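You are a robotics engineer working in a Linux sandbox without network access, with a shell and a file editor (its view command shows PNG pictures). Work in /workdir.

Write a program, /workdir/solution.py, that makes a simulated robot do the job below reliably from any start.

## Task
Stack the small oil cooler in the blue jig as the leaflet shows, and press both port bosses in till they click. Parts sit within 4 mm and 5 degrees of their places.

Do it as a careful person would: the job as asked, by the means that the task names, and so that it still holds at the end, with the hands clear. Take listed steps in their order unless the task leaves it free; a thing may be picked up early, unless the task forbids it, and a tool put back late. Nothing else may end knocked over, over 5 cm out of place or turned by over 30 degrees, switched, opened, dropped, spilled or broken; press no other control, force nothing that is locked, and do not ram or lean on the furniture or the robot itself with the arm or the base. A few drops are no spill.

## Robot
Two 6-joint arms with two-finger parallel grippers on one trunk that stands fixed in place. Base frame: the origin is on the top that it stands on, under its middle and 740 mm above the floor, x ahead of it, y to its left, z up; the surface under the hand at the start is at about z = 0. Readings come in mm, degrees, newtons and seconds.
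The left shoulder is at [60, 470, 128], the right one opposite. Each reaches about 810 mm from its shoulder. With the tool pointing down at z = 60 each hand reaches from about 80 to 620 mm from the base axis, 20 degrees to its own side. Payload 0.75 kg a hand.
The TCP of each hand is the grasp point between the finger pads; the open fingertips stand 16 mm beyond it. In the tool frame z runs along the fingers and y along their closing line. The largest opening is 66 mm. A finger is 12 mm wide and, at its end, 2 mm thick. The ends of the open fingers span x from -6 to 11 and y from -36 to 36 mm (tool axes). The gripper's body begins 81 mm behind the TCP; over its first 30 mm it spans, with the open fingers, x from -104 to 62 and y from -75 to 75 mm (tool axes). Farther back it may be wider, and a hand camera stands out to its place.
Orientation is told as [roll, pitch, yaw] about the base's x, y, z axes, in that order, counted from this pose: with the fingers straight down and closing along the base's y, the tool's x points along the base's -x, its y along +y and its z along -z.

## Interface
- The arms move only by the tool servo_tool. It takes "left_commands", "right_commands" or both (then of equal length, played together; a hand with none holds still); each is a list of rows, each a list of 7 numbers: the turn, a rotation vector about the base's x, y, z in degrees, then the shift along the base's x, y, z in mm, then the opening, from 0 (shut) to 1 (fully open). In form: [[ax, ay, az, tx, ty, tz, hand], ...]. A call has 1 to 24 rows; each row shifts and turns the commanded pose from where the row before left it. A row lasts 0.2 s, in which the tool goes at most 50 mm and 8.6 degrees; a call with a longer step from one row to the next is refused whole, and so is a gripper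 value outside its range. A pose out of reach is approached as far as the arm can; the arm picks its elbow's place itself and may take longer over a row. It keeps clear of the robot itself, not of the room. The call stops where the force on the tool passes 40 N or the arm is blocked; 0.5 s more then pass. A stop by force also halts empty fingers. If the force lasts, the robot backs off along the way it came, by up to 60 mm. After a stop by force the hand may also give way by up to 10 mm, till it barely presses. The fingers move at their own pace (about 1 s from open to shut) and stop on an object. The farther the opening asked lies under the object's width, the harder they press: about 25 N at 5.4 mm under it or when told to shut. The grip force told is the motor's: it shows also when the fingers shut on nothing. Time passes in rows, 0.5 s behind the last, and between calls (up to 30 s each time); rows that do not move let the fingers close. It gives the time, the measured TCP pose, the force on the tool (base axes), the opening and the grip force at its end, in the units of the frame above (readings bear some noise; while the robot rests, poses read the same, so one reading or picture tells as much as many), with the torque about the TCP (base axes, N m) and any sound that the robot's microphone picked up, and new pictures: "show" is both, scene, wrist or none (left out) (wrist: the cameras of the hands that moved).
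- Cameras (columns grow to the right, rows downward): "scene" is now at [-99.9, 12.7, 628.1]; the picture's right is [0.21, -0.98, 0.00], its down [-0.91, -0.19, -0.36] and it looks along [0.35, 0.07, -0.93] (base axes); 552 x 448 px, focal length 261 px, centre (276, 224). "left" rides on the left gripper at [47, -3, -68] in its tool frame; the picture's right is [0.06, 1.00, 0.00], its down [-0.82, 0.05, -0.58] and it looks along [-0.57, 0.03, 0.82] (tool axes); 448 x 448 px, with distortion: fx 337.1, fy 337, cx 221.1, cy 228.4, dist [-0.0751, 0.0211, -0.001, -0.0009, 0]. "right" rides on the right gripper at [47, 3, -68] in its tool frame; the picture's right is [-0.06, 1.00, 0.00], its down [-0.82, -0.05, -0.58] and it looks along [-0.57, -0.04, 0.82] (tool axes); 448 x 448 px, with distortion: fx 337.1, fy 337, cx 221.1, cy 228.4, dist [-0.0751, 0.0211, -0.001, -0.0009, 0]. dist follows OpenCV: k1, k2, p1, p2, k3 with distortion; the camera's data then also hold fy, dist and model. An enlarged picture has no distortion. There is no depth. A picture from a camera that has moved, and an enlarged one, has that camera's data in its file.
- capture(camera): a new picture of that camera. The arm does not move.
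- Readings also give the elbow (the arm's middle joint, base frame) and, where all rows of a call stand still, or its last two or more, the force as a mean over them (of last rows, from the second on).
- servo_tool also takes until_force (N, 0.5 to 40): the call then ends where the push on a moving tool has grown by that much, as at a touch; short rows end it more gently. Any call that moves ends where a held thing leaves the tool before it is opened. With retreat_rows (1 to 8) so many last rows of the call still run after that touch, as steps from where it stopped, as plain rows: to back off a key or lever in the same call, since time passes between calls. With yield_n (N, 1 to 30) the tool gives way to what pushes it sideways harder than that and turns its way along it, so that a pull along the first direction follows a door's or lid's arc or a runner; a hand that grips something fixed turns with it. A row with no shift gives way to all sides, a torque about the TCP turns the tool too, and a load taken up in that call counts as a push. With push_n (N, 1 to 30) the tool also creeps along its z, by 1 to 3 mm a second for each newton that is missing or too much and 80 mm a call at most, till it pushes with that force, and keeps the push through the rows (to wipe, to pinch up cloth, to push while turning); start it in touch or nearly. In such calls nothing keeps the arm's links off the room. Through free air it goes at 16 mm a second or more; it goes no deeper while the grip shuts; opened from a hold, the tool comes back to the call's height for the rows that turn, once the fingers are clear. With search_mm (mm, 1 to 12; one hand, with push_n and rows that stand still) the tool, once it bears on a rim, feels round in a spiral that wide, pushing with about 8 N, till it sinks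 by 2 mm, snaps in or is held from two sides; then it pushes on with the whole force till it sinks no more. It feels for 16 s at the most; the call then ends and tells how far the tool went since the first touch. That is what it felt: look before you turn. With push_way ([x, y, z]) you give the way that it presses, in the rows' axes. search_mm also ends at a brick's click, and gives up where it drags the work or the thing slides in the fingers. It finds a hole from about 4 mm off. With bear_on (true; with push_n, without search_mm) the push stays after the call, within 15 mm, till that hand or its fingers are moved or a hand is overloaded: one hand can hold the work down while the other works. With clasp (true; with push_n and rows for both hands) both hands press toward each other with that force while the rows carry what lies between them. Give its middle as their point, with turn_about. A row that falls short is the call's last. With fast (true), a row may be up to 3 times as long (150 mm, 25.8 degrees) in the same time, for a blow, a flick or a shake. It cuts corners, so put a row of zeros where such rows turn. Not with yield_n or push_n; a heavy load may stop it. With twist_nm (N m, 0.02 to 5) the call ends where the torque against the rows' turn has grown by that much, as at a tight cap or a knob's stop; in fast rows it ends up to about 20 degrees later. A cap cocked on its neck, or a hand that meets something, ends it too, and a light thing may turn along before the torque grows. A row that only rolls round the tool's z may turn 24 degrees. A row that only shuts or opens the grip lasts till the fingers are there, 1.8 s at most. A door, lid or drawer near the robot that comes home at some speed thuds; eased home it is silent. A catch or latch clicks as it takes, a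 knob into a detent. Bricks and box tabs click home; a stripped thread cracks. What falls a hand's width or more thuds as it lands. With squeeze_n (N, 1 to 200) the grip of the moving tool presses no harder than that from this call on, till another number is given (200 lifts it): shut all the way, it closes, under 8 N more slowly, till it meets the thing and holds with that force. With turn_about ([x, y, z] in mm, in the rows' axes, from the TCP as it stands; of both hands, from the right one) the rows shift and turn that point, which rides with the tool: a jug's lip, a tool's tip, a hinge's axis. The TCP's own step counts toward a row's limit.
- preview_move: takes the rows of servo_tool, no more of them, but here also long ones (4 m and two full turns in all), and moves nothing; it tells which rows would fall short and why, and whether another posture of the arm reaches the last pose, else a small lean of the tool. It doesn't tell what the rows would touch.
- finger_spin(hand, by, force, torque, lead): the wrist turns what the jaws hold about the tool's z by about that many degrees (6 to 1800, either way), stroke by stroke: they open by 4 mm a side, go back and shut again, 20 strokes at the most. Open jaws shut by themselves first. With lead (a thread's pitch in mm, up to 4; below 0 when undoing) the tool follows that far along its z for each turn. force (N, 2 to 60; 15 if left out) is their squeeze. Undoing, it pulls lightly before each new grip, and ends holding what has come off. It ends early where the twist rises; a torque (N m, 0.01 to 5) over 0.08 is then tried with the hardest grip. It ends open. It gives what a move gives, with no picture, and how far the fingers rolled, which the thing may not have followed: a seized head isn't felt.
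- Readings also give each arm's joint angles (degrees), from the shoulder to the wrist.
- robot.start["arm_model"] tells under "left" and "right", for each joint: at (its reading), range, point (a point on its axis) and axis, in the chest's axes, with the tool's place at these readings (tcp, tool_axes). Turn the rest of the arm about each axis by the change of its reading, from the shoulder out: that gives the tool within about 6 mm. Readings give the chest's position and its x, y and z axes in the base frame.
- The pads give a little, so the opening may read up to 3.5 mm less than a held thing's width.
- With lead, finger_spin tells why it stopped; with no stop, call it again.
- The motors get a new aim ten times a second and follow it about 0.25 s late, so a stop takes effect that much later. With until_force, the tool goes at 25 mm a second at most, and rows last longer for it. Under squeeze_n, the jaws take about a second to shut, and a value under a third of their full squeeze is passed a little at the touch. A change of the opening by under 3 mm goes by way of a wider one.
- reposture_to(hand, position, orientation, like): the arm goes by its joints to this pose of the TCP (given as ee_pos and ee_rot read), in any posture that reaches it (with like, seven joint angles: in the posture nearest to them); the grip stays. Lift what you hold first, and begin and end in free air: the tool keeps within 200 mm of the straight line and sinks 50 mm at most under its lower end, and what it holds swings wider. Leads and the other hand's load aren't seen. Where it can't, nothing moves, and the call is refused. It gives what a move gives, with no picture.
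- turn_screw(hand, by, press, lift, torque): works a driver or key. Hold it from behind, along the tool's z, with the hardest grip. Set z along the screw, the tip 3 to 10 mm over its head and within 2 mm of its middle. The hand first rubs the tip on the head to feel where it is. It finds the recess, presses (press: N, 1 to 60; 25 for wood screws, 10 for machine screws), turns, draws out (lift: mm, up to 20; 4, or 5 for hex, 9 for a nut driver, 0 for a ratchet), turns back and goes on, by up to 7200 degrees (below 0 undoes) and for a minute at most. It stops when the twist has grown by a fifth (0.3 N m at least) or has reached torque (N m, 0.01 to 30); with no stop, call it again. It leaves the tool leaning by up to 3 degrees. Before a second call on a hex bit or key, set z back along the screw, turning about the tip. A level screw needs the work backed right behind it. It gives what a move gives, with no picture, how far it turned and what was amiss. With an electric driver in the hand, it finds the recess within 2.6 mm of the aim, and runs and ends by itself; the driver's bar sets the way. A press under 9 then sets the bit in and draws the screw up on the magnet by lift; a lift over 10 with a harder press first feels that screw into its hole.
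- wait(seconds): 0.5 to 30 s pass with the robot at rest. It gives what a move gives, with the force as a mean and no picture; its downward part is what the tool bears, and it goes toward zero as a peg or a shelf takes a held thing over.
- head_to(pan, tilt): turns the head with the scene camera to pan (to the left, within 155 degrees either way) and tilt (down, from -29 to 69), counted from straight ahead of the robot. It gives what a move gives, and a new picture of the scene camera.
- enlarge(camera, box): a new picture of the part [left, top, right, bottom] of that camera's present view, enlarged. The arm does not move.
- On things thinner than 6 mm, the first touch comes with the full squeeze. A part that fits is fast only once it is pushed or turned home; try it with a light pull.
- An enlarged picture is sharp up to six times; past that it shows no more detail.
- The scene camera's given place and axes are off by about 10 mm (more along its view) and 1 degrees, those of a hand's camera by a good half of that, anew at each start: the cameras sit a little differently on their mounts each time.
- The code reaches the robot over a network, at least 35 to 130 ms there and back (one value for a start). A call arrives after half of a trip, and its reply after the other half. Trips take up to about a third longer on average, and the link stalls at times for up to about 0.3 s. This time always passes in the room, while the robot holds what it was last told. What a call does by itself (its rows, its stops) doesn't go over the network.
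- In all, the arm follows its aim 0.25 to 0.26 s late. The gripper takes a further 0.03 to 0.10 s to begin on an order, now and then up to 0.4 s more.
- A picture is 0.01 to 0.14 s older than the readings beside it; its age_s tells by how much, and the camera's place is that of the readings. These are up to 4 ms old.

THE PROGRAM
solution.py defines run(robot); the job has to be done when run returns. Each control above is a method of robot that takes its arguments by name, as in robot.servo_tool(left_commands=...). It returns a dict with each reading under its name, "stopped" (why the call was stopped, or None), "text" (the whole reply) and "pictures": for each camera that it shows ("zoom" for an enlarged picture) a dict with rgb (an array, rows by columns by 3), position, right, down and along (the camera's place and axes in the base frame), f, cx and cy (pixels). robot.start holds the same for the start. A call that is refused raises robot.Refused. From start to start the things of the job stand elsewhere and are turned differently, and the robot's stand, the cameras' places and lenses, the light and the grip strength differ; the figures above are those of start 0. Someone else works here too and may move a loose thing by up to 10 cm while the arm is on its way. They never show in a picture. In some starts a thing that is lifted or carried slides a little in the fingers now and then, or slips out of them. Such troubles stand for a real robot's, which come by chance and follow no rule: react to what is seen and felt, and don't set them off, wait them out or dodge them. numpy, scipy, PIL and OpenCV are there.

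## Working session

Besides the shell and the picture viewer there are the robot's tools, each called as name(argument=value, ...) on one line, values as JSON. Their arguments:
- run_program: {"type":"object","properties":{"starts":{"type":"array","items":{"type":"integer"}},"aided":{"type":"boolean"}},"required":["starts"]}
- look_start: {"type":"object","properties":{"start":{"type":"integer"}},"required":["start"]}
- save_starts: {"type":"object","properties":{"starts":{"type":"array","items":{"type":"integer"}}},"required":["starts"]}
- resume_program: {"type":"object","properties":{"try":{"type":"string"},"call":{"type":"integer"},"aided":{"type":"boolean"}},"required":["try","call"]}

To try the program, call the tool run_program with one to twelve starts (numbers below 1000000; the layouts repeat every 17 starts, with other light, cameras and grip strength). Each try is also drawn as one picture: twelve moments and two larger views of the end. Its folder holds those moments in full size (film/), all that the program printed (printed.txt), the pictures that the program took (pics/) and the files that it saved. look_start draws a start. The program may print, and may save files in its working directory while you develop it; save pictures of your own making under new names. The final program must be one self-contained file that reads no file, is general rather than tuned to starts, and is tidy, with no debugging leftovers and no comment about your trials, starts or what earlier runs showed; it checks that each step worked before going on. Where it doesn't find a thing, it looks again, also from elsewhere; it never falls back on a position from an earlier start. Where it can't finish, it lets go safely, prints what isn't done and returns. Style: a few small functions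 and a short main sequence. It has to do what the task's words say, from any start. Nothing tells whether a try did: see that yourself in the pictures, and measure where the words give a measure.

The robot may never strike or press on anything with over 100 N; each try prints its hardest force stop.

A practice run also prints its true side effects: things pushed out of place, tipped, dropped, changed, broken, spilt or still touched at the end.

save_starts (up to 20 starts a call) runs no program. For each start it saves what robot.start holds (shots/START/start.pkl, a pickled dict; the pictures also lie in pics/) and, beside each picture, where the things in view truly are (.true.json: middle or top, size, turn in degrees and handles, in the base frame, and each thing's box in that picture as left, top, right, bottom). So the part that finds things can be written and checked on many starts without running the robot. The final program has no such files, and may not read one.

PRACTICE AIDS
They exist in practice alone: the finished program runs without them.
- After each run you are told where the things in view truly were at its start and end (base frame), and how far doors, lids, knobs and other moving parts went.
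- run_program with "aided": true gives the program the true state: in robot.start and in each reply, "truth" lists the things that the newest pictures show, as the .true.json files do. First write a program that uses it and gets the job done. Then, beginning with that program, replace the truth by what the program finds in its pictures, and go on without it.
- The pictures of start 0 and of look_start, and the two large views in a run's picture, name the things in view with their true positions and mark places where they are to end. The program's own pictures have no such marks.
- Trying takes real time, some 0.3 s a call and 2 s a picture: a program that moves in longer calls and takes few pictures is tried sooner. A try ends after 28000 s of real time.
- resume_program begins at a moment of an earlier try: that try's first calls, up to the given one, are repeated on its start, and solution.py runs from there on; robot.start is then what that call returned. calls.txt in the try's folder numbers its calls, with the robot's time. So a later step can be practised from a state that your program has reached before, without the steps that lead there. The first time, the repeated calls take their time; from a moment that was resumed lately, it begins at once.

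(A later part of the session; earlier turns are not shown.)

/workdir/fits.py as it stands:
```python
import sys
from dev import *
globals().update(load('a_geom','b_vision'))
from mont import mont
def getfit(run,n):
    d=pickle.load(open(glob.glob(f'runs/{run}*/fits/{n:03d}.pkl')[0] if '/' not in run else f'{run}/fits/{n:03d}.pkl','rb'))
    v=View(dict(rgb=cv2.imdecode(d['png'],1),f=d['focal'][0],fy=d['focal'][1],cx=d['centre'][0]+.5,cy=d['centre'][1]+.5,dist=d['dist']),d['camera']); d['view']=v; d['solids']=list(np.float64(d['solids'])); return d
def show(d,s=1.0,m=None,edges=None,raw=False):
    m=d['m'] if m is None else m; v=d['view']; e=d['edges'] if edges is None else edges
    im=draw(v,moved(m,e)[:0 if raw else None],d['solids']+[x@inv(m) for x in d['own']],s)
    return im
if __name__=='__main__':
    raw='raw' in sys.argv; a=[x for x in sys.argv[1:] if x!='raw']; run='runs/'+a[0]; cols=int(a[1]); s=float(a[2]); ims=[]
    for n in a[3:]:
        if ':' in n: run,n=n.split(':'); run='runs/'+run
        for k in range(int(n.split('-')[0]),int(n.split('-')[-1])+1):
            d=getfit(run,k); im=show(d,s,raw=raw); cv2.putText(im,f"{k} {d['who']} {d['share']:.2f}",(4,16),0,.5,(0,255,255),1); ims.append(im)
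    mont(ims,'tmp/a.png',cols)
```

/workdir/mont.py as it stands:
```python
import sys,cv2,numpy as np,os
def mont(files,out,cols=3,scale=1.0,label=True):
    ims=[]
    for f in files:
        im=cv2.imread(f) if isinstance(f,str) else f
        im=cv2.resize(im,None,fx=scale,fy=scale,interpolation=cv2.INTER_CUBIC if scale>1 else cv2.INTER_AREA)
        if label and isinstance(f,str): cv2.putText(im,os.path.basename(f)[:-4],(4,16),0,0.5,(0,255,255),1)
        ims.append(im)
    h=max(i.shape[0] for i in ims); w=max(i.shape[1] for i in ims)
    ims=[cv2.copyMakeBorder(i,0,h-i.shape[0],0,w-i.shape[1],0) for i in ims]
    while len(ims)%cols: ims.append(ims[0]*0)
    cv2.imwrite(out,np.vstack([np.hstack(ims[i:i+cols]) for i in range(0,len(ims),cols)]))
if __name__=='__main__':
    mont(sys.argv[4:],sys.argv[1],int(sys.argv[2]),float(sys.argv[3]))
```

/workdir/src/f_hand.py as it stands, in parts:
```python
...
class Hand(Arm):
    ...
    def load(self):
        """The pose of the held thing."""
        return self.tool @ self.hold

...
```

```bash
cd /workdir; grep -v scan runs/053_start147/log.txt | cut -c1-200 | awk '/checkpoint 15/,/checkpoint 17/' | head -80
```

```text
516 checkpoint 15
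518 == fin strip 1 right 10.0 [ 0.  0. 73.] 0 180 152.0
523   fit174 fit_group 0.85 [-2.7  0.9 -1.1 -0.1  0.2  0.2] [0.6 0.3 1.  0.5 0.7 1.1]
527 gripped t 751.4 gap 35.0 F [2.7, 0.3, -0.2] fix [ -0.3 -12.8   2. ] [ 4.2 -0.1 -2.8] 
528 lifted t 754.4 gap 35.0 F [-0.3, -0.8, -0.2] fix [ -0.3 -12.8   2. ] [ 4.2 -0.1 -2.8] 
529   fit175 see_held 0.72 [ 0.5  0.6  0.3  0.1 -0.2  0.1] [0.6 0.3 0.8 0.5 1.1 0.9]
529   fit176 see_held 0.78 [ 1.2  0.6  1.2  0.1  0.3 -0. ] [0.6 0.3 0.7 0.5 1.  0.8]
533 over t 767.3 gap 35.0 F [-0.7, 2.2, 1.8] err [ 1.5  1.8  2.6 -0.  -0.3  0.5] fix [10.5 -8.3  2.3] [ 4.2 -0.2 -2.6] 
534   fit177 see_held 0.75 [ 0.  -0.  -0.1 -0.1 -0.1 -0. ] [0.5 0.2 0.6 0.4 0.8 0.5]
537   fit178 see_held 0.76 [ 0.2  0.  -0.1 -0.1 -0.5 -0. ] [0.5 0.2 0.6 0.4 0.8 0.5]
537   fit179 fit_group 0.74 [ 0.8 -0.3  0.6  0.1  0.2 -0. ] [0.5 0.4 1.  0.2 0.4 0.3]
537 first t 769.1 gap 35.0 F [-0.8, 7.2, 3.1] err [-1.5 -1.5 -1.1 -0.1 -0.2 -0. ] fix [ 9.6 -9.8  1.6] [ 4.1 -0.4 -2.7] 
541   fit180 see_held 0.74 [ 0.1  0.  -0.   0.  -0.4 -0. ] [0.5 0.2 0.6 0.4 0.8 0.5]
541   fit181 see_held 0.8 [ 0.9  0.1  1.   0.   0.2 -0. ] [0.5 0.2 0.5 0.4 0.8 0.5]
541   fit182 fit_group 0.69 [-0.1  0.   0.1 -0.   0.  -0. ] [0.4 0.3 0.6 0.2 0.3 0.2]
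541 hover t 773.4 gap 35.0 F [-0.3, 0.3, 1.0] err [ 0.8 -0.4  0.6  0.  -0.1 -0.1] fix [ 9.6 -9.8  1.5] [ 4.1 -0.4 -2.7] 
542 lowered 80 t 776.0 gap 35.0 F [2.2, 4.2, 17.0] err [ 4.  -0.2 92.1 -0.2 -2.   0.4] fix [ 9.6 -9.8  1.5] [ 4.1 -0.4 -2.7] 
545   fit183 see_held 0.78 [ 0.1  0.1 -0.   0.1 -0.5 -0. ] [0.5 0.2 0.6 0.4 0.8 0.5]
545   fit184 fit_group 0.74 [ 2.  -0.3  0.3  0.1  0.7  0. ] [0.5 0.4 1.  0.2 0.4 0.3]
545 first t 777.8 gap 35.0 F [-0.6, -4.9, -3.4] err [-2.6  0.5  0.2  0.1 -0.6  0.2] fix [  8.9 -15.4   0.7] [ 4.1 -1.1 -2.7] 
549   fit185 see_held 0.74 [ 0.  -0.   0.1  0.  -0.5 -0. ] [0.5 0.2 0.6 0.4 0.8 0.5]
549   fit186 see_held 0.81 [ 0.8  0.   1.1  0.1  0.2 -0. ] [0.5 0.2 0.5 0.4 0.8 0.5]
549   fit187 fit_group 0.73 [-0.4  0.1 -0.  -0.   0.1  0. ] [0.4 0.3 0.6 0.2 0.3 0.2]
549 hover t 781.8 gap 35.0 F [0.8, 0.6, 0.4] err [ 1.4 -0.4  2.3  0.   0.  -0.1] fix [  9.  -15.4   0.6] [ 4.1 -1.2 -2.7] 
554   fit188 see_held 0.74 [-0.9 -0.  -0.9  0.1 -0.5 -0. ] [0.5 0.2 0.6 0.4 0.8 0.5]
554   fit189 see_held 0.81 [-0.1  0.   0.1  0.1  0.1 -0. ] [0.5 0.2 0.5 0.4 0.8 0.5]
554   fit190 fit_group 0.7 [-0.2  0.2 -0.  -0.  -0.  -0. ] [0.4 0.3 0.6 0.2 0.3 0.2]
554 hover t 785.7 gap 35.0 F [-0.4, -0.2, -0.8] err [0.3 0.  0.3 0.4 0.3 0.4] fix [  9.3 -15.1   0.6] [ 4.1 -1.2 -2.7] 
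555 lowered 80 t 788.3 gap 35.0 F [0.1, 4.3, 12.3] err [ 5.1 -0.1 93.4  0.  -2.4 -0.2] fix [  9.3 -15.1   0.6] [ 4.1 -1.2 -2.7] 
558   fit191 see_held 0.75 [-0.9 -0.  -0.9  0.1 -0.5 -0. ] [0.5 0.2 0.6 0.4 0.8 0.5]
558   fit192 see_held 0.81 [-0.  -0.   0.1  0.   0.1 -0. ] [0.5 0.2 0.5 0.4 0.8 0.5]
558   fit193 fit_group 0.74 [ 0.6 -0.   0.2 -0.   0.1  0.1] [0.5 0.4 1.  0.2 0.4 0.3]
558 first t 790.0 gap 35.0 F [-1.1, -6.0, -2.8] err [ 0.1  0.4  1.2  0.3 -0.3 -0.4] fix [  9.2 -16.    0.4] [ 4.1 -1.3 -2.6] 
562   fit194 see_held 0.67 [ 0.7  0.   0.9 -0.   0.5 -0. ] [0.5 0.2 0.5 0.4 0.8 0.5]
562   fit195 see_held 0.81 [ 0.  -0.  -0.1 -0.  -0.  -0. ] [0.5 0.2 0.5 0.4 0.8 0.5]
562   fit196 fit_group 0.72 [-0.5 -0.1  0.2 -0.  -0.  -0.1] [0.4 0.3 0.6 0.2 0.3 0.2]
562 hover t 794.2 gap 35.0 F [0.2, 3.6, 0.3] err [ 0.9  0.   1.3  0.  -0.4 -0.2] fix [  9.4 -15.4   0.3] [ 4.1 -1.2 -2.7] 
563 lowered 80 t 796.8 gap 35.0 F [-0.3, -0.8, -2.0] err [-0.2 -0.8 78.2 -0.1  0.2  0.1] fix [  9.4 -15.4   0.3] [ 4.1 -1.2 -2.7] 
564 lowered 20 t 799.5 gap 35.0 F [0.6, 1.0, 11.8] err [ 0.2 -0.3 25.  -0.1 -0.5  0.3] fix [  9.4 -15.4   0.3] [ 4.1 -1.2 -2.7] 
564 eased t 799.5 gap 35.0 F [0.6, 1.0, 11.8] err [ 0.2 -0.3 25.  -0.1 -0.5  0.3] fix [  9.4 -15.4   0.3] [ 4.1 -1.2 -2.7] 
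569   fit197 shows 0.7 [ 0.5 -0.9  0.   0.  -0.4 -0.4] [0.7 1.  0.5 0.5 0.6 0.8]
569 fin strip 1 placed 1 [ 0.5 -0.9  0.   0.  -0.4 -0.4]
569 checkpoint 16
571 == header plate right 0.0 [0. 0. 9.] 0 180 152.0
575   fit198 visit 0.9 [-0.4 -5.3 -3.6  0.  -1.9 -0.1] 
579   fit199 fit_group 0.87 [ 1.   0.1  1.3  0.   0.1 -0.3] [0.3 0.2 0.6 0.8 0.4 0.3]
583 gripped t 824.4 gap 53.7 F [0.3, 0.2, -0.3] fix [ 5.  -3.4  2.7] [ 4.1  0.6 -3.1] 
584 lifted t 827.0 gap 53.7 F [-0.7, 0.3, -2.3] fix [ 5.  -3.4  2.7] [ 4.1  0.6 -3.1] 
585   fit200 see_held 0.7 [ 0.1  0.6  1.   0.2  0.6 -0. ] [0.3 0.2 0.4 0.8 0.4 0.2]
587 over t 831.9 gap 53.7 F [-1.0, -7.3, -4.6] err [-1.1 -0.5 -4.5 -0.1  0.3 -0.3] fix [  9.4 -15.4   0.3] [ 4.1 -1.2 -2.7] 
588   fit201 see_held 0.74 [-0.1 -0.   0.1 -0.   0.1 -0. ] [0.2 0.1 0.3 0.5 0.3 0.2]
588   fit202 see_held 0.74 [-0.1 -0.   0.1 -0.1  0.1 -0.1] [0.2 0.2 0.4 0.8 0.3 0.3]
588   fit203 see_held 0.74 [-0.1 -0.   0.1 -0.1  0.1 -0.1] [0.2 0.2 0.4 0.8 0.3 0.3]
591   fit204 see_held 0.74 [-0. -0. -0. -0. -0. -0.] [0.2 0.1 0.4 0.5 0.3 0.2]
591   fit205 fit_group 0.0 [0. 0. 0. 0. 0. 0.] [4.  4.  3.  1.2 1.2 1.5]
592   fit206 measure 0.72 [ 3.4 -1.   1.8 -0.4  0.4  0.3] [0.2 0.7 1.3 1.  1.  0.5]
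592 first t 835.6 gap 53.7 F [-0.1, 2.7, -1.7] err [ 4.3 -0.9  2.  -0.5  0.1  0.3] fix [  8.6 -10.6   2. ] [ 3.7 -0.9 -3.1] 
599   fit207 see_held 0.78 [ 0.1  0.  -0.  -0.   0.  -0. ] [0.2 0.1 0.3 0.5 0.3 0.2]
599   fit208 fit_group 0.0 [0. 0. 0. 0. 0. 0.] [1.2 1.2 1.  0.4 0.4 0.4]
600   fit209 measure 0.78 [ 0.2  0.3  0.1 -0.  -0.  -0.1] [0.2 0.5 0.8 0.6 0.5 0.3]
600 hover t 845.1 gap 53.7 F [-0.4, 2.4, -1.3] err [ 0.2  0.8  0.1  0.   0.2 -0.1] fix [  8.2 -10.5   2.1] [ 3.6 -0.9 -3. ] 
601 lowered 0 t 847.7 gap 53.7 F [0.0, 0.4, -1.9] err [ 0.2  0.1  1.2 -0.  -0.3  0.3] fix [  8.2 -10.5   2.1] [ 3.6 -0.9 -3. ] 
602 lowered -2 t 849.0 gap 53.7 F [-0.3, 1.9, 0.1] err [ 0.3 -0.2 -0.4 -0.1 -0.4  0. ] fix [  8.2 -10.5   2.1] [ 3.6 -0.9 -3. ] 
607   fit210 shows 0.85 [ 0.5  0.4  0.  -0.1 -0.1 -0.2] [0.1 0.3 0.5 0.4 0.7 0.3]
607 header plate placed 1 [ 0.5  0.4  0.  -0.1 -0.1 -0.2]
607 checkpoint 17
```

```bash
cd /workdir; python3 fits.py 053_start147 3 0.9 196 197 206 210 raw; cp tmp/a.png tmp/b.png; grep -v scan runs/053_start147/log.txt | cut -c1-200 | awk '/checkpoint 17/,/ALL DONE/' | grep -v see_held | head -60
```

```text
607 checkpoint 17
609 == upper tank right 0.0 [ 0.  0. 18.] 0 0 152.0
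614   fit211 visit 0.93 [-0.8 -1.5  0.3 -0.1 -1.2  0.2] 
618   fit212 fit_group 0.92 [-0.2 -0.7  0.7  0.1 -0.2 -0.2] [0.5 0.2 0.7 0.9 0.6 0.3]
622 gripped t 876.4 gap 46.3 F [-0.9, 1.3, 0.3] fix [ 5.8 -0.7  1.2] [ 4.1  0.3 -3. ] 
623 lifted t 879.0 gap 46.3 F [-1.1, 0.5, -3.2] fix [ 5.8 -0.7  1.2] [ 4.1  0.3 -3. ] 
626 over t 884.6 gap 46.3 F [-0.1, -6.9, -4.5] err [ 1.3 -0.1  3.8  0.1 -0.6 -0.2] fix [  8.2 -10.5   2.1] [ 3.6 -0.9 -3. ] 
629   fit218 fit_group 0.0 [0. 0. 0. 0. 0. 0.] [4.  4.  3.  1.2 1.2 1.5]
630   fit219 measure 0.87 [0.5 0.1 0.6 0.1 0.2 0. ] [0.5 0.9 1.6 0.9 1.1 0.6]
630   fit220 measure 0.73 [ 0.  0. -0. -0.  0.  0.] [0.4 0.3 0.1 0.1 0.1 0.3]
630 first t 886.8 gap 46.3 F [0.3, -0.2, -0.5] err [-0.5 -1.2 -1.  -0.1  0.6 -0.1] fix [ 8.3 -9.3  2.7] [ 3.7 -0.8 -3. ] 
635   fit222 fit_group 0.0 [0. 0. 0. 0. 0. 0.] [1.2 1.2 1.  0.4 0.4 0.4]
636   fit223 measure 0.85 [-0.2  0.1  0.   0.   0.   0. ] [0.4 0.6 0.9 0.6 0.6 0.3]
636   fit224 measure 0.77 [-0. -0. -0. -0. -0. -0.] [0.4 0.4 0.1 0.1 0.1 0.3]
636 hover t 893.5 gap 46.3 F [-0.1, 0.3, -3.2] err [ 0.4  0.2  0.9 -0.2 -0.1 -0. ] fix [ 8.2 -9.4  2.8] [ 3.7 -0.8 -3. ] 
637 lowered -8 t 896.1 gap 46.3 F [1.1, 5.5, 12.5] err [ 0.1  0.   0.2 -0.2 -1.  -0. ] fix [ 8.2 -9.4  2.8] [ 3.7 -0.8 -3. ] 
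638 lowered -2 t 897.8 gap 46.3 F [0.6, -3.2, -0.6] err [-0.2  0.1  0.6 -0.2 -0.4 -0.1] fix [ 8.2 -9.4  2.8] [ 3.7 -0.8 -3. ] 
643   fit225 shows 0.76 [-0.2  0.2  0.1 -0.  -0.1 -0.3] [0.4 0.4 0.5 0.5 0.8 0.4]
643 upper tank placed 1 [-0.2  0.2  0.1 -0.  -0.1 -0.3]
643 checkpoint 18
645 == boss 1 left -10.0 [ 0.  0. 17.] 0 320 177.9987318505764
651   fit226 visit 0.92 [ 2.2 -2.3  9.5 -0.3  0.3 -0. ] 
655   fit227 fit_group 0.88 [-0.2  0.7 -5.5  0.  -0.2 -0. ] [0.3 0.2 1.6 1.  0.9 1.8]
658 gripped t 927.0 gap 25.9 F [1.2, 0.9, 2.4] fix [-12.1   3.3  -1.7] [ 1.2 -3.   1.5] 
659 lifted t 929.6 gap 25.9 F [1.3, -0.4, -3.4] fix [-12.1   3.3  -1.7] [ 1.2 -3.   1.5] 
663 over t 936.4 gap 25.6 F [-0.3, 6.9, -2.9] err [-0.4 -2.1 -4.1 -0.8 -1.9  0.6] fix [-9.3  2.6  2.4] [ 1.5 -2.9  1.4] 
670   fit231 fit_group 0.93 [-0.6  0.1 -0.7 -0.1  0.  -0.3] [0.4 0.4 1.1 1.1 1.1 0.6]
670 first t 942.3 gap 25.6 F [2.6, -9.4, 2.4] err [23.  -0.6 -0.2  0.1  0.   0.8] fix [-8.9  2.8  3.1] [ 1.5 -2.8  1.7] 
675   fit233 fit_group 0.93 [ 0.2 -0.2 -0.1 -0.   0.   0. ] [0.9 0.8 0.8 0.4 0.4 0.4]
675 hover t 947.4 gap 25.6 F [-1.2, 5.0, -1.7] err [ 0.   0.2 -0.5  0.1 -0.3 -0.4] fix [-9.1  2.7  3.3] [ 1.5 -2.8  1.6] 
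676 lowered 2.5 t 949.5 gap 25.6 F [0.6, 0.7, -0.5] err [ 0.3  0.9  3.4 -0.   0.3  0.2] fix [-9.1  2.7  3.3] [ 1.5 -2.8  1.6] 
677 lowered 0 t 950.9 gap 25.6 F [-1.2, 8.3, -1.6] err [-0.2 -0.   3.3 -0.3  0.3  0.2] fix [-9.1  2.7  3.3] [ 1.5 -2.8  1.6] 
678 !! heard: snap
678 lowered -5 t 952.4 gap 25.6 F [-0.5, -0.1, 9.4] err [-1.6 -0.8  2.  -0.6  0.8  0.1] fix [-9.1  2.7  3.3] [ 1.5 -2.8  1.6] snap
684   fit234 shows 0.87 [-0.3 -0.3  0.  -0.   0.  -0. ] [0.4 0.4 0.5 0.5 0.9 1. ]
684 boss 1 placed 1 [-0.3 -0.3  0.  -0.   0.  -0. ]
684 checkpoint 19
686 == boss 2 left 0.0 [ 0.  0. 17.] 0 220 195.9987318505764
690   fit235 visit 0.9 [ 0.6 -1.5 10.7 -0.3 -0.3 -0. ] 
694   fit236 fit_group 0.82 [-0.2  0.4 -3.3 -0.2 -0.  -0. ] [0.5 0.2 1.4 0.9 0.9 1.9]
697 gripped t 978.5 gap 25.5 F [2.6, -1.9, 2.7] fix [-8.5  1.  -4.2] [ 1.  -2.5  1.8] snap
698 lifted t 981.1 gap 25.5 F [1.0, -0.1, -0.9] fix [-8.5  1.  -4.2] [ 1.  -2.5  1.8] snap
701 over t 985.9 gap 25.5 F [0.6, 0.7, -0.9] err [-2.  -0.9 -1.3 -1.6  0.2 -0. ] fix [-9.1  2.7  3.3] [ 1.5 -2.8  1.6] 
705   fit242 fit_group 0.91 [ 0.5 -0.8  0.2  0.1 -0.1  0.5] [0.3 0.4 1.1 1.1 1.1 0.6]
705 first t 988.2 gap 25.5 F [-0.9, 7.2, -3.3] err [20.1 -0.9 -2.7 -0.5  0.4 -0.5] fix [-8.2  3.7  3. ] [ 1.6 -2.8  1.1] 
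708   fit244 fit_group 0.92 [ 0.1  0.1 -0.1 -0.   0.  -0. ] [0.9 0.8 0.8 0.4 0.4 0.4]
708 hover t 990.5 gap 25.5 F [1.4, -6.5, 1.2] err [ 0.1 -0.5 -1.  -0.2  0.1 -0.3] fix [-8.4  3.7  3.1] [ 1.6 -2.8  1.1] 
709 lowered 2.5 t 992.2 gap 25.5 F [0.3, 2.7, -2.4] err [-0.4 -0.   2.8  0.1 -0.   0. ] fix [-8.4  3.7  3.1] [ 1.6 -2.8  1.1] 
710 !! heard: snap
710 lowered 0 t 993.5 gap 25.5 F [0.1, -3.8, 5.3] err [ 0.2 -0.3  1.5 -0.1 -0.1  0.1] fix [-8.4  3.7  3.1] [ 1.6 -2.8  1.1] snap
716   fit245 shows 0.88 [ 0.1 -0.6  0.   0.  -0.   0. ] [0.4 0.4 0.5 0.5 0.9 1. ]
716 boss 2 placed 1 [ 0.1 -0.6  0.   0.  -0.   0. ]
716 ALL DONE
```

View /workdir/tmp/b.png

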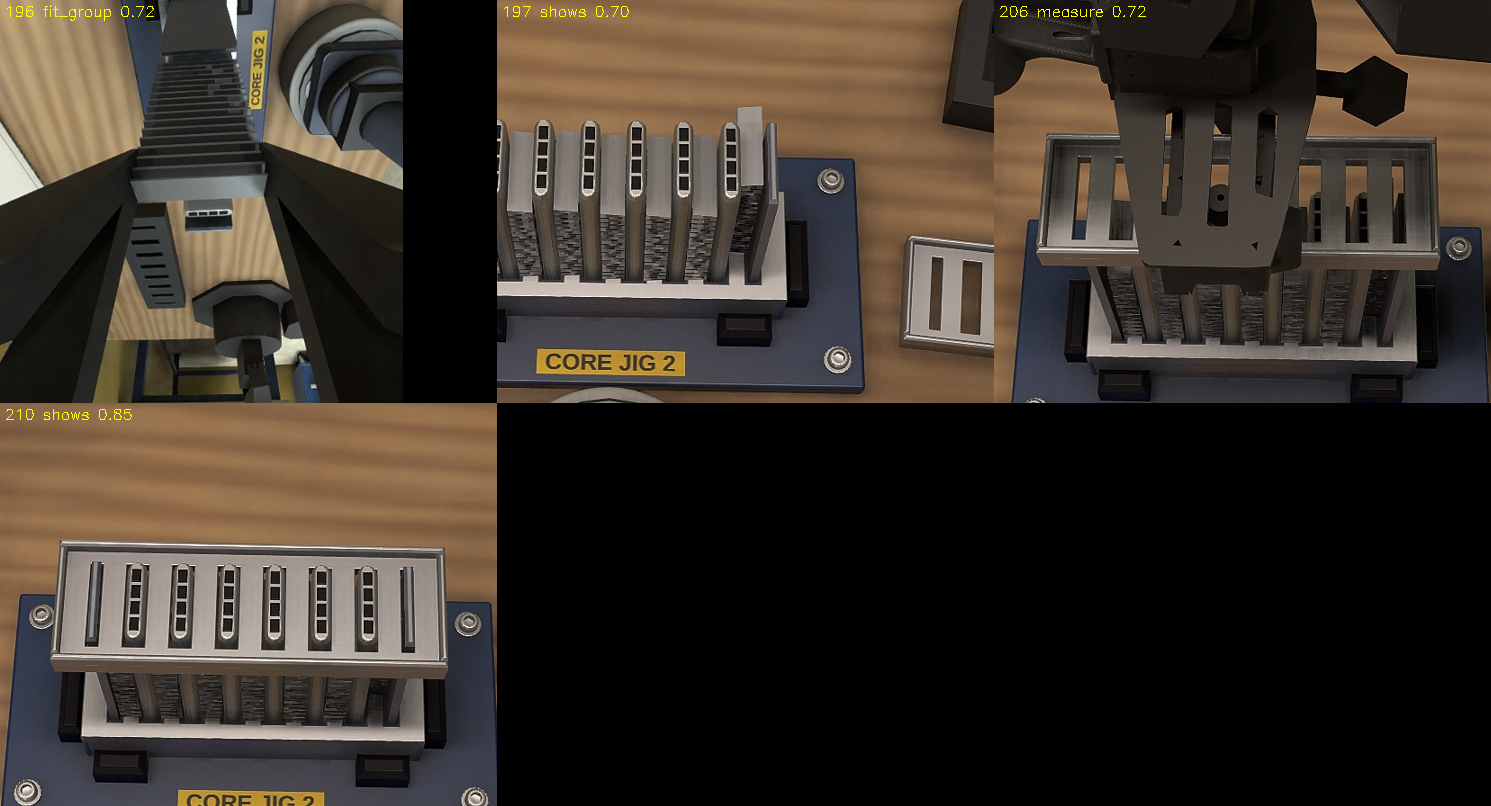

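View /workdir/runs/053_start147/film.png

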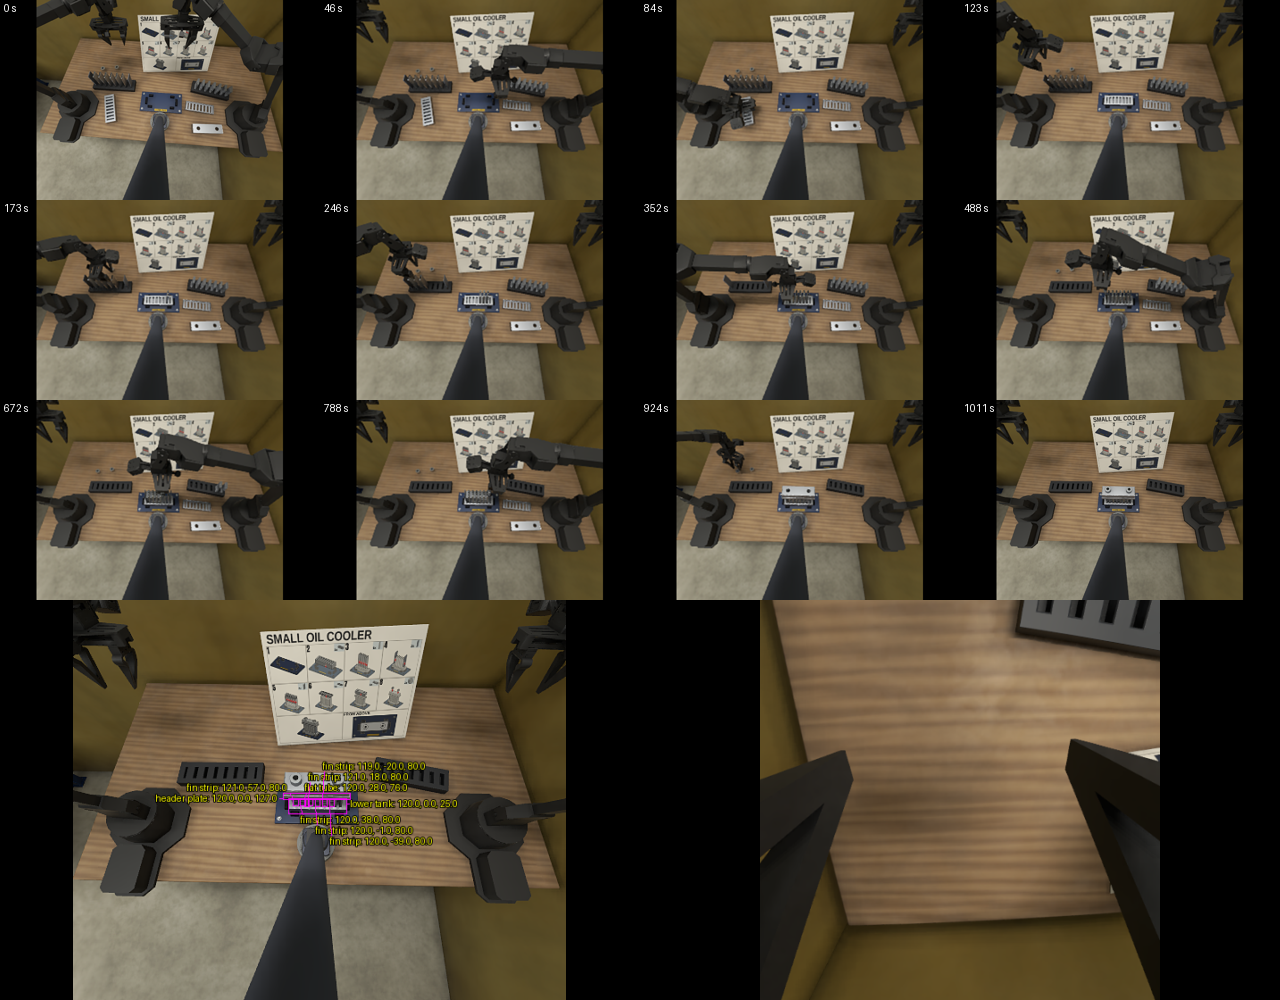

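```bash
cd /workdir; for f in $(grep -l 'held thing left' runs/0[2-5]*/log.txt); do echo -n "$f: "; grep -v scan $f | awk '/ == /{p=$0} /!! trouble.*held thing left/{print substr(p,1,50) " | " $1}' | tr '\n' ';'; grep -c 'ALL DONE' $f; done; ls runs/053_start147; sed -n 1,200p src/c_parts.py
```

```text
runs/027_start15/log.txt: 515 == header plate right -0.0 [0. 0. 9.] 0 180 15 | 534;1
runs/028_start1/log.txt: 850 == boss 2 left -20.0 [ 0.  0. 17.] 0 260 196.0 | 864;0
runs/028_start13/log.txt: 666 == boss 2 left 20.0 [ 0.  0. 17.] 0 200 178.00 | 682;0
runs/030_start13/log.txt: 107 == boss 2 left 10.0 [ 0.  0. 17.] 0 180 68.0 | 123;0
runs/031_start0/log.txt: 60 == upper tank right -0.0 [ 0.  0. 18.] 0 0 42.0 | 74;1
runs/032_start13/log.txt: 293 == aside left boss 1 -40.0 [ 0.  0. 17.] 0 [ 2 | 305;1
runs/033_start17/log.txt: 704 == boss 1 left -10.0 [ 0.  0. 17.] 0 220 196.0 | 720;0
runs/036_start38/log.txt: 623 == upper tank right 10.0 [-18.   0.  18.] 0 0  | 641;0
runs/039_start53/log.txt: 36 == lower tank left 0.0 [ 0.  0. 17.] 0 0 42.0 | 53;1
runs/046_start114/log.txt: 35 == lower tank left 0.0 [ 0.  0. 17.] 0 0 42.0 | 50;1
runs/047_start126/log.txt: 616 == header plate right 10.0 [0. 0. 9.] 0 180 15 | 629;641 == header plate right 0.0 [-22.   0.   9.] 0 1 | 657;0
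runs/048_start126/log.txt: 48 == upper tank right 10.0 [ 0.  0. 18.] 0 0 152. | 63;75 == upper tank right 0.0 [-18.   0.  18.] 0 0 15 | 88;1
runs/049_start131/log.txt: 35 == lower tank left 0.0 [ 0.  0. 17.] 0 0 42.0 | 51;0
runs/053_start142/log.txt: 75 == tube 1 left 10.0 [ 0.  0. 76.] 0 0 58.0 | 91;0
runs/053_start146/log.txt: 61 == lower tank left 0.0 [ 0.  0. 17.] 0 0 42.0 | 74;1
calls.txt
film
film.png
fits
log.pkl
log.txt
pics
printed.txt
solution.py
state


# ---------------------------------------------------------------- the parts (origin: middle of the underside, x along the row)

class Shape:
    """A part's length, width and height, its outline, the solids that hide things, and the turns to look for."""

    symmetry = 180      # the least turn about z after which it fits as before

    def __init__(self, size, edges, solids=None, turns=range(0, 180, 3)):
        self.size, self.edges, self.turns = np.array(size, float), np.vstack(edges), turns
        self.solids = solids or [block(HERE, size[0] - 0.4, size[1] - 0.4, 0.2, size[2] - 0.2)]
        self.twins = [self]
        self.corners = cloud((-0.5, -0.25, 0, 0.25, 0.5), (-0.5, 0, 0.5), (0, 0.5, 1)) * size

    def outline(self, eye):
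        """The edges to look for from a point nearby, in the part's own axes."""
        return self.edges

    def sharpen(self, m, view):
        """Betters a fitted pose by what the outline does not tell."""
        return m

    def belied(self, m, view, solids):
        """Whether what shows within the outline speaks against a fitted pose."""
        return False

    def shows(self, m, view, share):
        """Whether the part is there, given the share of its outline that was found."""
        return share > 0.38


class Fin(Shape):
    """A sheet in sixteen folds; it begins and ends on the side of x that sense names."""

    def __init__(self, sense):
        high, low = np.array([(5 * sense, 18, 80), (-5 * sense, 18, 78.1)])
        cap = [line(a, a * (1, -1, 1), step=2) for a in (high, low)] + [
            line(high * (1, s, 1), low * (1, s, 1), step=1) for s in (-1, 1)]
        super().__init__((10, 36, 80), cap, [block(HERE, 9.6, 35.4, 0.1, 77.9)])
        self.sense = sense

    def outline(self, eye):
        x = 5 * np.sign(eye[0])
        return np.vstack([self.edges] + [line((x, y, 3), (x, y, 77)) for y in (-17.85, 17.85)])

    def sharpen(self, m, view):
        """Swings the strip about its top till its crests lie on the lines in the picture, be they light or dark."""
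        side = np.sign(apply(inv(m), view.camera[:3, 3])[0])
        crests = np.arange(5, 71, 5) + 2.5 * (side != self.sense)
        points = cloud([5 * side], range(-12, 13, 4), (crests + [[0], [-2.5], [2.5]]).ravel())
        angles = np.arange(-4, 4, 0.05)
        swung = [m @ pose(5 * side, 0, 78, ry=angle) @ pose(-5 * side, 0, -78) for angle in angles]
        pixels = view.project(np.array([apply(n, points) for n in swung])).astype("f4")
        light = cv2.remap(view.lab[..., 0] + view.lab[..., 2], pixels, None, cv2.INTER_LINEAR)
        crest, below, above = light.reshape(len(angles), 7, 3, -1).mean(1).transpose(1, 0, 2)
        score = abs(np.tanh((crest - (below + above) / 2) / 20).mean(1))
        return swung[score.argmax()] if score.max() > 0.45 else m

    def shows(self, m, view, share):
        """The folds look mottled from the side, where an empty gap is smooth."""
        side = np.sign(apply(inv(m), view.camera[:3, 3])[1])
        pixels = view.project(apply(m, cloud((-2, 0, 2), [18 * side], np.arange(25, 72, 1.25)))).astype("f4")
        light = cv2.remap(view.lab[..., 0], pixels.reshape(3, -1, 2), None, cv2.INTER_LINEAR)
        return share > 0.82 or np.median(abs(light[:, 2:] - light[:, :-2])) > 5


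class Strip(Shape):
    """A tall, thin part with rounded long edges and bevelled ends."""

    def __init__(self, size, edges, radius, bevel):
        length, width, height = size
        super().__init__(size, edges, [block(HERE, length - 0.5, width - 2 * radius - 0.5, 2.5, height - 2.5),
                                       block(HERE, length - 2 * radius - 0.5, width - 0.5, 2.5, height - 2.5)])
        self.radius, self.bevel = radius, bevel

    def outline(self, eye):
        height, middles = self.size[2], np.r_[self.size[:2] / 2 - self.radius, 0]
        rim = np.vstack([rectangle(0, 0, 0, *self.size[:2], ANY, 2, self.radius), circle(0, 0, 0, self.radius, ANY, 16)[1::2]])
        rim[-8:, :3] += np.sign(rim[-8:, 6:9]) * middles
        facing = np.sum(rim[:, 6:9] * (eye - rim[:, :3]), 1)
        bottom, top, shoulder = rim.copy(), rim.copy(), np.array([0, 0, 2.3 * self.bevel])
        bottom[:, :3] += np.where(facing[:, None] < 0.43 * eye[2], shoulder, -self.bevel * rim[:, 6:9])
        top[:, :3] += (0, 0, height) - np.where(facing[:, None] > 0.43 * (height - eye[2]), shoulder, self.bevel * rim[:, 6:9])
        sides = [line(middle + self.radius * out + (0, 0, 3), middle + self.radius * out + (0, 0, height - 3), out)
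                 for middle in cloud((-1, 1), (-1, 1), [0]) * middles
                 for out in unit(np.cross(eye - middle, [(0, 0, 1), (0, 0, -1)])) if (out * middle >= 0).all()]
        return np.vstack([self.edges, bottom[facing > 0], top, *sides])

    def belied(self, m, view, solids):
        """Its face is plain, so no edge may run across that."""
        eye = view.camera[:3, 3]
        face = apply(m, cloud([np.sign(apply(inv(m), eye)[0]) * self.size[0] / 2], (-6, 0, 6), np.arange(5, 111, 0.5)))
        pixels = view.project(face).astype("f4").reshape(3, -1, 2)
        seen = view.inside(pixels) & ~hidden(face, eye, solids).reshape(3, -1)
        colours = cv2.remap(cv2.GaussianBlur(view.lab, (0, 0), 1), pixels, None, cv2.INTER_LINEAR)
        steps = np.linalg.norm(colours[:, 4:] - colours[:, :-4], axis=2) * seen[:, 4:] * seen[:, :-4]
        return np.median(steps.max(1)) > 15


class Boss(Shape):
    """A thick ring on a short spigot."""

    symmetry = 20

    def __init__(self):
        super().__init__((26.4, 26.4, 24), [circle(0, 0, 24, 12.8, GREY), circle(0, 0, 24, 6.2, DARK, 16)],
                         [block(pose(rz=turn), 23.5, 9.7, SPIGOT + 0.5, 23.4) for turn in range(0, 180, 45)]
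                         + [block(pose(rz=turn), 14.8, 8.5, 0.5, SPIGOT + 1) for turn in range(0, 180, 60)], [0])

    def outline(self, eye):
        shoulder, sides = circle(0, 0, SPIGOT + 0.4, 13.2), unit(np.cross(eye, [(0, 0, 1), (0, 0, -1)]))
        below = eye[2] < 0
        edges = [circle(0, 0, 24, 12.8, n=32), circle(0, 0, 0 if below else 24, 6.2),
                 shoulder[(shoulder[:, 6:9] @ eye > 13) | below]]
        edges += [line(13.2 * out + (0, 0, SPIGOT), 13.2 * out + (0, 0, 24), out) for out in sides]
        if eye[2] < 0.6 * np.hypot(*eye[:2]):
            spigot = circle(0, 0, 0.3, 8.9)
            edges += [line(9.2 * out, 9.2 * out + (0, 0, SPIGOT), out, step=1.5) for out in sides]
            edges += [spigot[(spigot[:, 6:9] @ eye > 0) | below]]
        return np.vstack(edges)


HERE = np.eye(4)
TUBE_SLOTS, PLATE_SLOTS = (-47.5, -28.5, -9.5, 9.5, 28.5, 47.5), (-64.5, 64.5)
FIN_GAPS, PORTS = (-57, -38, -19, 0, 19, 38, 57), (-48, 48)
RACK_TUBES, RACK_PLATES, RACK_FINS = (-75, -45, -15, 15, 45, 75), (-105, 105), (-90, -60, -30, 0, 30, 60, 90)
JIG_FLOOR, RACK_FLOOR, SLOT_DEPTH, HEADER_FLOOR, SPIGOT = 10.0, 6.0, 22.0, 8.0, 6.0
STOPS = [(s * 86.8, 0, 12.5, 40) for s in (-1, 1)] + [(s * 62.5, t * 33.6, 25, 12.5) for s in (-1, 1) for t in (-1, 1)]


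def slots(z, tube, width):
    return ([rectangle(x, 0, z, tube, width, DARK, 4) for x in TUBE_SLOTS]
            + [rectangle(x, 0, z, tube - 4, width, DARK, 4) for x in PLATE_SLOTS])


def crate(length, width, height, cue=ANY):
    return [rectangle(0, 0, height, length, width, cue, 4), rectangle(0, 0, 0, length, width, cue, 6),
            uprights(length, width, 0, height, cue, 6)]


JIG = Shape((240, 120, 24),
            [rectangle(0, 0, 9.5, 239.3, 119.3, GREY, 6), rectangle(0, 0, 1, 239.3, 119.3, DARK, 8),
             rectangle(0, -49, 10.1, 70.5, 12.3, YELLOW)]
            + [rectangle(x, y, z, a, b, DARK, 6) for x, y, a, b in STOPS for z in (10.1, 22.6)],
            [block(HERE, 238.6, 118.6, 1.3, 9)] + [block(pose(x, y), a - 0.3, b - 0.3, 10.2, 22.5) for x, y, a, b in STOPS],
            range(0, 360, 3))
TANK = Shape((160, 54, 30), [rectangle(0, 0, 30, 160, 54, GREY, 4), rectangle(0, 0, 0, 160, 54, ANY, 6),
                             *slots(30, 11.7, 39.5)])
HEADER = Shape((160, 54, 14), [rectangle(0, 0, 14, 160, 54, GREY, 4), rectangle(0, 0, 0, 160, 54, ANY, 6),
                               rectangle(0, 0, 8, 154, 48, LIGHT, 6), *slots(8, 9.4, 37.4)],
               [block(HERE, 159.6, 53.6, 0.2, 7.8)] + [block(pose(0, s * 25.7), 159, 2, 0, 13.7) for s in (-1, 1)]
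               + [block(pose(s * 78.7), 2, 53, 0, 13.7) for s in (-1, 1)])
HEADER_AND_CORNERS = np.vstack([HEADER.edges, uprights(160, 54, 0, 14, step=1)])       # these show under the upper tank
COVER = Shape((153, 47, 32), [rectangle(0, 0, 31.7, 153, 47, GREY, 4), *crate(153, 47, 31.7)[1:],
                              *[circle(x, 0, 32, 9.6, ANY) for x in PORTS]])
BROAD = TANK, HEADER, COVER
SEATED_COVER = Shape(COVER.size, [line((-74, s * 23.5, 31.7), (74, s * 23.5, 31.7), step=4) for s in (-1, 1)]
                     + [circle(x, 0, 32, 9.6, DARK, 48) for x in PORTS])
BOSS = Boss()
# How a boss can rest, with its ring's middle over the origin: upright, on two rims, on its side, or upside down.
RING = np.array([0, 0, 15.0])
STANCES = UPRIGHT, ON_RIMS, ON_SIDE, UPSIDE_DOWN = [pose(z=z, ry=tilt) @ pose(*-RING)
                                                    for z, tilt in ((15, 0), (16.5, 47), (13.2, 90), (9, 180))]
TUBE = Strip((8, 36, 116), [rectangle(0, y, 116, 4, 6, DARK, 2.5, 0.8) for y in (-11, -3.65, 3.65, 11)], 3, 1)
PLATE = Strip((4, 36, 116), [rectangle(0, 0, 115.3, 4, 36, ANY, 3, 1)], 0.5, 1)
FIN, TURNED_FIN = Fin(1), Fin(-1)
FIN.twins = TURNED_FIN.twins = [FIN, TURNED_FIN]
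TUBE_RACK = Shape((250, 70, 26.5), crate(250, 70, 26.5, DARK))
FIN_RACK = Shape((219.5, 69.5, 27), crate(219.5, 69.5, 27, DARK))
STACK = Shape((160, 54, 160), crate(160, 54, 160))
WALL = Shape((2000, 100, 900), [line((-130, 50, 0), (230, 50, 0), (0, -1, 0), BROWN, 6)])      # its foot on the table
LEAN = pose(rx=-30)
LEAFLET = Shape((426, 160, 261), [moved(pose(y=-80) @ LEAN @ pose(z=151, rx=90), rectangle(0, 0, 0, 426, 302, LIGHT, 6))],
                [block(pose(y=-80) @ LEAN @ pose(y=20.5), 425, 40, 1, 301)], range(-130, -50, 2))


def joined(base, items):
    """A shape with further (shape, pose) standing in it."""
    size = np.r_[base.size[:2], max([base.size[2]] + [m[2, 3] + shape.size[2] for shape, m in items])]
    return Shape(size, [base.edges] + [moved(m, shape.edges) for shape, m in items],
                 base.solids + [s @ inv(m) for shape, m in items for s in shape.solids], base.turns)
```

```bash
cd /workdir; sed -n 563,570p runs/053_start147/calls.txt | cut -c1-400; python3 - <<'EOF'
import pickle
L=pickle.load(open('runs/053_start147/log.pkl','rb'))
print(type(L), len(L))
for i in range(562,569):
    e=L[i]
    print(i, type(e), (e[0] if isinstance(e,(list,tuple)) else list(e.keys())[:20]))
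EOF
cat fits.py; cat src/x_dbg.py; cat src/f_hand.py
```

```text
563 796.8 s servo_tool
564 799.5 s servo_tool
565 800.5 s servo_tool
566 802.4 s servo_tool
567 802.6 s preview_move
568 806.6 s servo_tool
569 806.6 s enlarge
570 807.6 s preview_move
<class 'list'> 724
562 <class 'tuple'> enlarge
563 <class 'tuple'> servo_tool
564 <class 'tuple'> servo_tool
565 <class 'tuple'> servo_tool
566 <class 'tuple'> servo_tool
567 <class 'tuple'> preview_move
568 <class 'tuple'> servo_tool
import sys
from dev import *
globals().update(load('a_geom','b_vision'))
from mont import mont
def getfit(run,n):
    d=pickle.load(open(glob.glob(f'runs/{run}*/fits/{n:03d}.pkl')[0] if '/' not in run else f'{run}/fits/{n:03d}.pkl','rb'))
    v=View(dict(rgb=cv2.imdecode(d['png'],1),f=d['focal'][0],fy=d['focal'][1],cx=d['centre'][0]+.5,cy=d['centre'][1]+.5,dist=d['dist']),d['camera']); d['view']=v; d['solids']=list(np.float64(d['solids'])); return d
def show(d,s=1.0,m=None,edges=None,raw=False):
    m=d['m'] if m is None else m; v=d['view']; e=d['edges'] if edges is None else edges
    im=draw(v,moved(m,e)[:0 if raw else None],d['solids']+[x@inv(m) for x in d['own']],s)
    return im
if __name__=='__main__':
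    raw='raw' in sys.argv; a=[x for x in sys.argv[1:] if x!='raw']; run='runs/'+a[0]; cols=int(a[1]); s=float(a[2]); ims=[]
    for n in a[3:]:
        if ':' in n: run,n=n.split(':'); run='runs/'+run
        for k in range(int(n.split('-')[0]),int(n.split('-')[-1])+1):
            d=getfit(run,k); im=show(d,s,raw=raw); cv2.putText(im,f"{k} {d['who']} {d['share']:.2f}",(4,16),0,.5,(0,255,255),1); ims.append(im)
    mont(ims,'tmp/a.png',cols)

# ---- development only
import sys,os,pickle,time,traceback,io; sys.path.insert(0,'/workdir')
from explib import Log
np.set_printoptions(precision=1,suppress=True,linewidth=200)
_log=open('log.txt','w'); _n=[0]; _rb=[None]
def note(*a):
    print(len(_rb[0].log)-1 if _rb[0] else '',*a,file=_log,flush=True)
def dbg(hand,tag,want=None):
    r=hand.reply; s=hand.side
    note(tag,'t',r['time'],'gap',hand.gap,'F',r[s+'_wrist_force'],*(() if want is None else ('err',twist(inv(want)@hand.load))),'fix',hand.shift,hand.bias[3:],hand.sounds)
os.makedirs('fits',exist_ok=True); os.makedirs('state',exist_ok=True)
_refine,_locate,_scan,_fit=refine,locate,scan,fit; _depth=[0]
def _save(kind,edges,guess,m,share,views,solids,own,extra,sd=''):
    _n[0]+=1; v=views[0]; who=sys._getframe(2).f_code.co_name
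    note(f'  fit{_n[0]:03d}',who,round(share,2),twist(inv(guess)@m),sd)
    pickle.dump(dict(kind=kind,who=who,edges=np.float32(edges),guess=guess,m=m,share=share,solids=np.float32(solids),own=own,extra=extra,png=cv2.imencode('.jpg',v.rgb,[cv2.IMWRITE_JPEG_QUALITY,98,cv2.IMWRITE_JPEG_SAMPLING_FACTOR,cv2.IMWRITE_JPEG_SAMPLING_FACTOR_444])[1],camera=v.camera,focal=v.focal,centre=v.centre,dist=v.dist),open(f'fits/{_n[0]:03d}.pkl','wb'))
def refine(edges,guess,views,solids=(),own=(),*a,**k):
    r=_refine(edges,guess,views,solids,own,*a,**k)
    if not _depth[0] and sys._getframe(1).f_code.co_name not in('<listcomp>','<genexpr>','find_fingers','locate_boss'): _save('refine',edges,guess,r[0],r[1],views,solids,own,(a,k))
    return r
def fit(edges,guess,view,solids,own,spread):
    _depth[0]+=1; r=_fit(edges,guess,view,solids,own,spread); _depth[0]-=1
    if not _depth[0]: _save('fit',edges,guess,r[0],r[1],[view],solids,own,spread,np.sqrt(np.diag(r[2])))
    return r
def locate(shape,guess,views,span,turn,solids=(),*a,**k):
    _depth[0]+=1; r=_locate(shape,guess,views,span,turn,solids,*a,**k); _depth[0]-=1
    if not _depth[0]: _save('locate',shape.edges,guess,r[1],r[0],views,solids,shape.solids,(span,turn,a,k))
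    return r
def scan(*a,**k):
    _depth[0]+=1; r=_scan(*a,**k); _depth[0]-=1; note('scan',a[0].size,[round(float(s),2) for s in np.sort([s for s,m in r])[::-1][:3]]); return r
def _named(): return {k:v for k,v in globals().items() if isinstance(v,Shape) or k in('Bench','Hand','Thing','View','Way')}
class _P(pickle.Pickler):
    def persistent_id(s,o):
        if o is _rb[0]: return 'robot'
        if isinstance(o,(Shape,type)):
            for k,v in s.names.items():
                if v is o: return k
class _U(pickle.Unpickler):
    def persistent_load(s,k): return _rb[0] if k=='robot' else globals()[k]
def checkpoint(bench,hands,tag):
    bench.whole.lab=bench.whole.slopes=None
    p=_P(open(f'state/{tag}.pkl','wb')); p.names=_named(); p.dump((bench,hands)); note('checkpoint',tag)
def restore(run,tag): return _U(open(f'/workdir/runs/{run}/state/{tag}.pkl','rb')).load()
_run=run
def run(robot):
    _rb[0]=rb=Log(robot); rb.note=note; t=time.process_time()
    try: _run(rb)
    except Exception: note(traceback.format_exc()); print(traceback.format_exc()[-300:])
    note('cpu',round(time.process_time()-t)); rb.save()


# ---------------------------------------------------------------- a hand with its camera

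TIP, PAD = np.array([3.0, 0, 16]), np.array([3.0, 0, 11])
BODY = np.vstack([cloud((-20, -7, 7, 20), np.linspace(-76, 76, 9), (-68, -100)),                # rail
                  cloud((30, 40, 51, 62), (-9, 9), (-72, -84, -95)),                            # camera
                  cloud(np.linspace(-108, -50, 6), (-23, 0, 23), (-85, -110, -135)),            # housing opposite it
                  cloud((-35, 0, 35), (-35, 0, 35), np.linspace(-120, -240, 7))])               # wrist


def finger_edges(gap):
    """The fingers' outline as their camera sees it, in the tool's axes."""
    edges = []
    for s in (-1, 1):
        near, outer, far = np.array([(8, s * gap / 2, 16), (8, s * (gap / 2 + 1.5), 16), (-1.9, s * gap / 2, 16)])
        edges += [line(outer, outer + (5.15, s * 11.7, -26), (0, s, 1), DARK, 1.5),
                  line(far, far + (-9.45, s * 2.65, -26), (-1, 0, 0), DARK, 1.5), line(near, far, (0, 0, 1), DARK, 1)]
    return np.vstack(edges)


def finger_solids(gap):
    return [np.array([[0, 0, 1, -16.5], [0, 0, -1, -70], [1, 0, 0.3, -13.3], [-1, 0, 0.4, -8.9],
                      [0, -s, 0, gap / 2 - 0.3], [0, s, 0.5, -gap / 2 - 10]]) for s in (-1, 1)]


def body_solids(gap):
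    return ([block(HERE, 46, 156, -102, -66), block(pose(50), 26, 22, -97, -70), block(pose(-64), 92, 50, -137, -83),
             block(HERE, 72, 72, -260, -100)] + [block(pose(y=s * (gap / 2 + 13)), 62, 24, -66, -33) for s in (-1, 1)])


def finger_points(gap):
    g = gap / 2
    return np.vstack([cloud((-2, 8), (-g - 2, g + 2), [16]), cloud((-12, 0, 14), (-g - 14, -g - 2, g + 2, g + 14), [-10]),
                      cloud((-30, -15, 0, 15, 30), (-g - 23, -g - 3, g + 3, g + 23), (-35, -55))])


class Hand(Arm):
    """An arm with its camera's pose in the tool (eye) and the thing that it holds, at the pose hold in the tool."""

    def __init__(self, robot, side, wall):
        super().__init__(robot, side)
        self.lens, self.wall = View(robot.start["pictures"][side]), wall
        self.eye = inv(self.tool) @ self.lens.camera
        self.thing, self.hold, self.place, self.fixes, self.parked = None, None, None, {}, False

    @property
    def load(self):
        """The pose of the held thing."""
        return self.tool @ self.hold

    def grips(self, thing):
        return abs(self.gap - thing.shape.size[1] + 1) < 4

    def lens_at(self, tool):
        """The camera as it would be aimed from a pose of the tool."""
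        self.lens.camera = tool @ self.eye
        return self.lens

    def view(self, points=None):
        """A picture of the hand's camera, enlarged to some points if these are given."""
        lens = self.lens_at(self.tool)
        if points is None:
            return View(self.robot.capture(camera=self.side)["pictures"][self.side], lens.camera)
        return View(self.robot.enlarge(camera=self.side, box=lens.box(points))["pictures"]["zoom"], lens.camera)

    def solids(self, whole=False):
        """The fingers, or the whole gripper, as things that hide others."""
        gap, back = self.gap + (2 if self.thing else 0), inv(self.tool)
        return [s @ back for s in finger_solids(gap) + (body_solids(gap) if whole else [])]

    def find_fingers(self):
        """Measures where the camera sits on the gripper, from the open fingers in its picture."""
        view, edges = self.view(), finger_edges(self.gap)
        view.camera = self.eye
        fits = [refine(edges, pose(*start), [view], spread=(8, 8, 8, 0.3, 0.3, 0.3), prior=HERE, blur=3)
                for start in cloud((-6, 0, 6), (-6, 0, 6), (-6, 6))]
        m, share, _ = max(fits, key=lambda found: found[1])
        if share > 0.75:
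            self.eye = inv(m) @ self.eye
        return share > 0.75

    def work_at(self, place):
        """Takes up the corrections and the sag that were last found at this place; tells whether there are any."""
        self.place = place
        if place in self.fixes:
            self.shift, self.bias, self.friction[:, 0] = self.fixes[place]
        return place in self.fixes

    def correct(self, seen, truth):
        super().correct(seen, truth)
        self.fixes[self.place] = self.shift, self.bias, self.friction[:, 0].copy()

    def outside(self):
        """Points on the gripper and on what it holds, in the tool's axes."""
        if not self.thing:
            return np.vstack([BODY, finger_points(self.opening)])
        return np.vstack([BODY, finger_points(self.gap), apply(self.hold, self.thing.shape.corners)])
```

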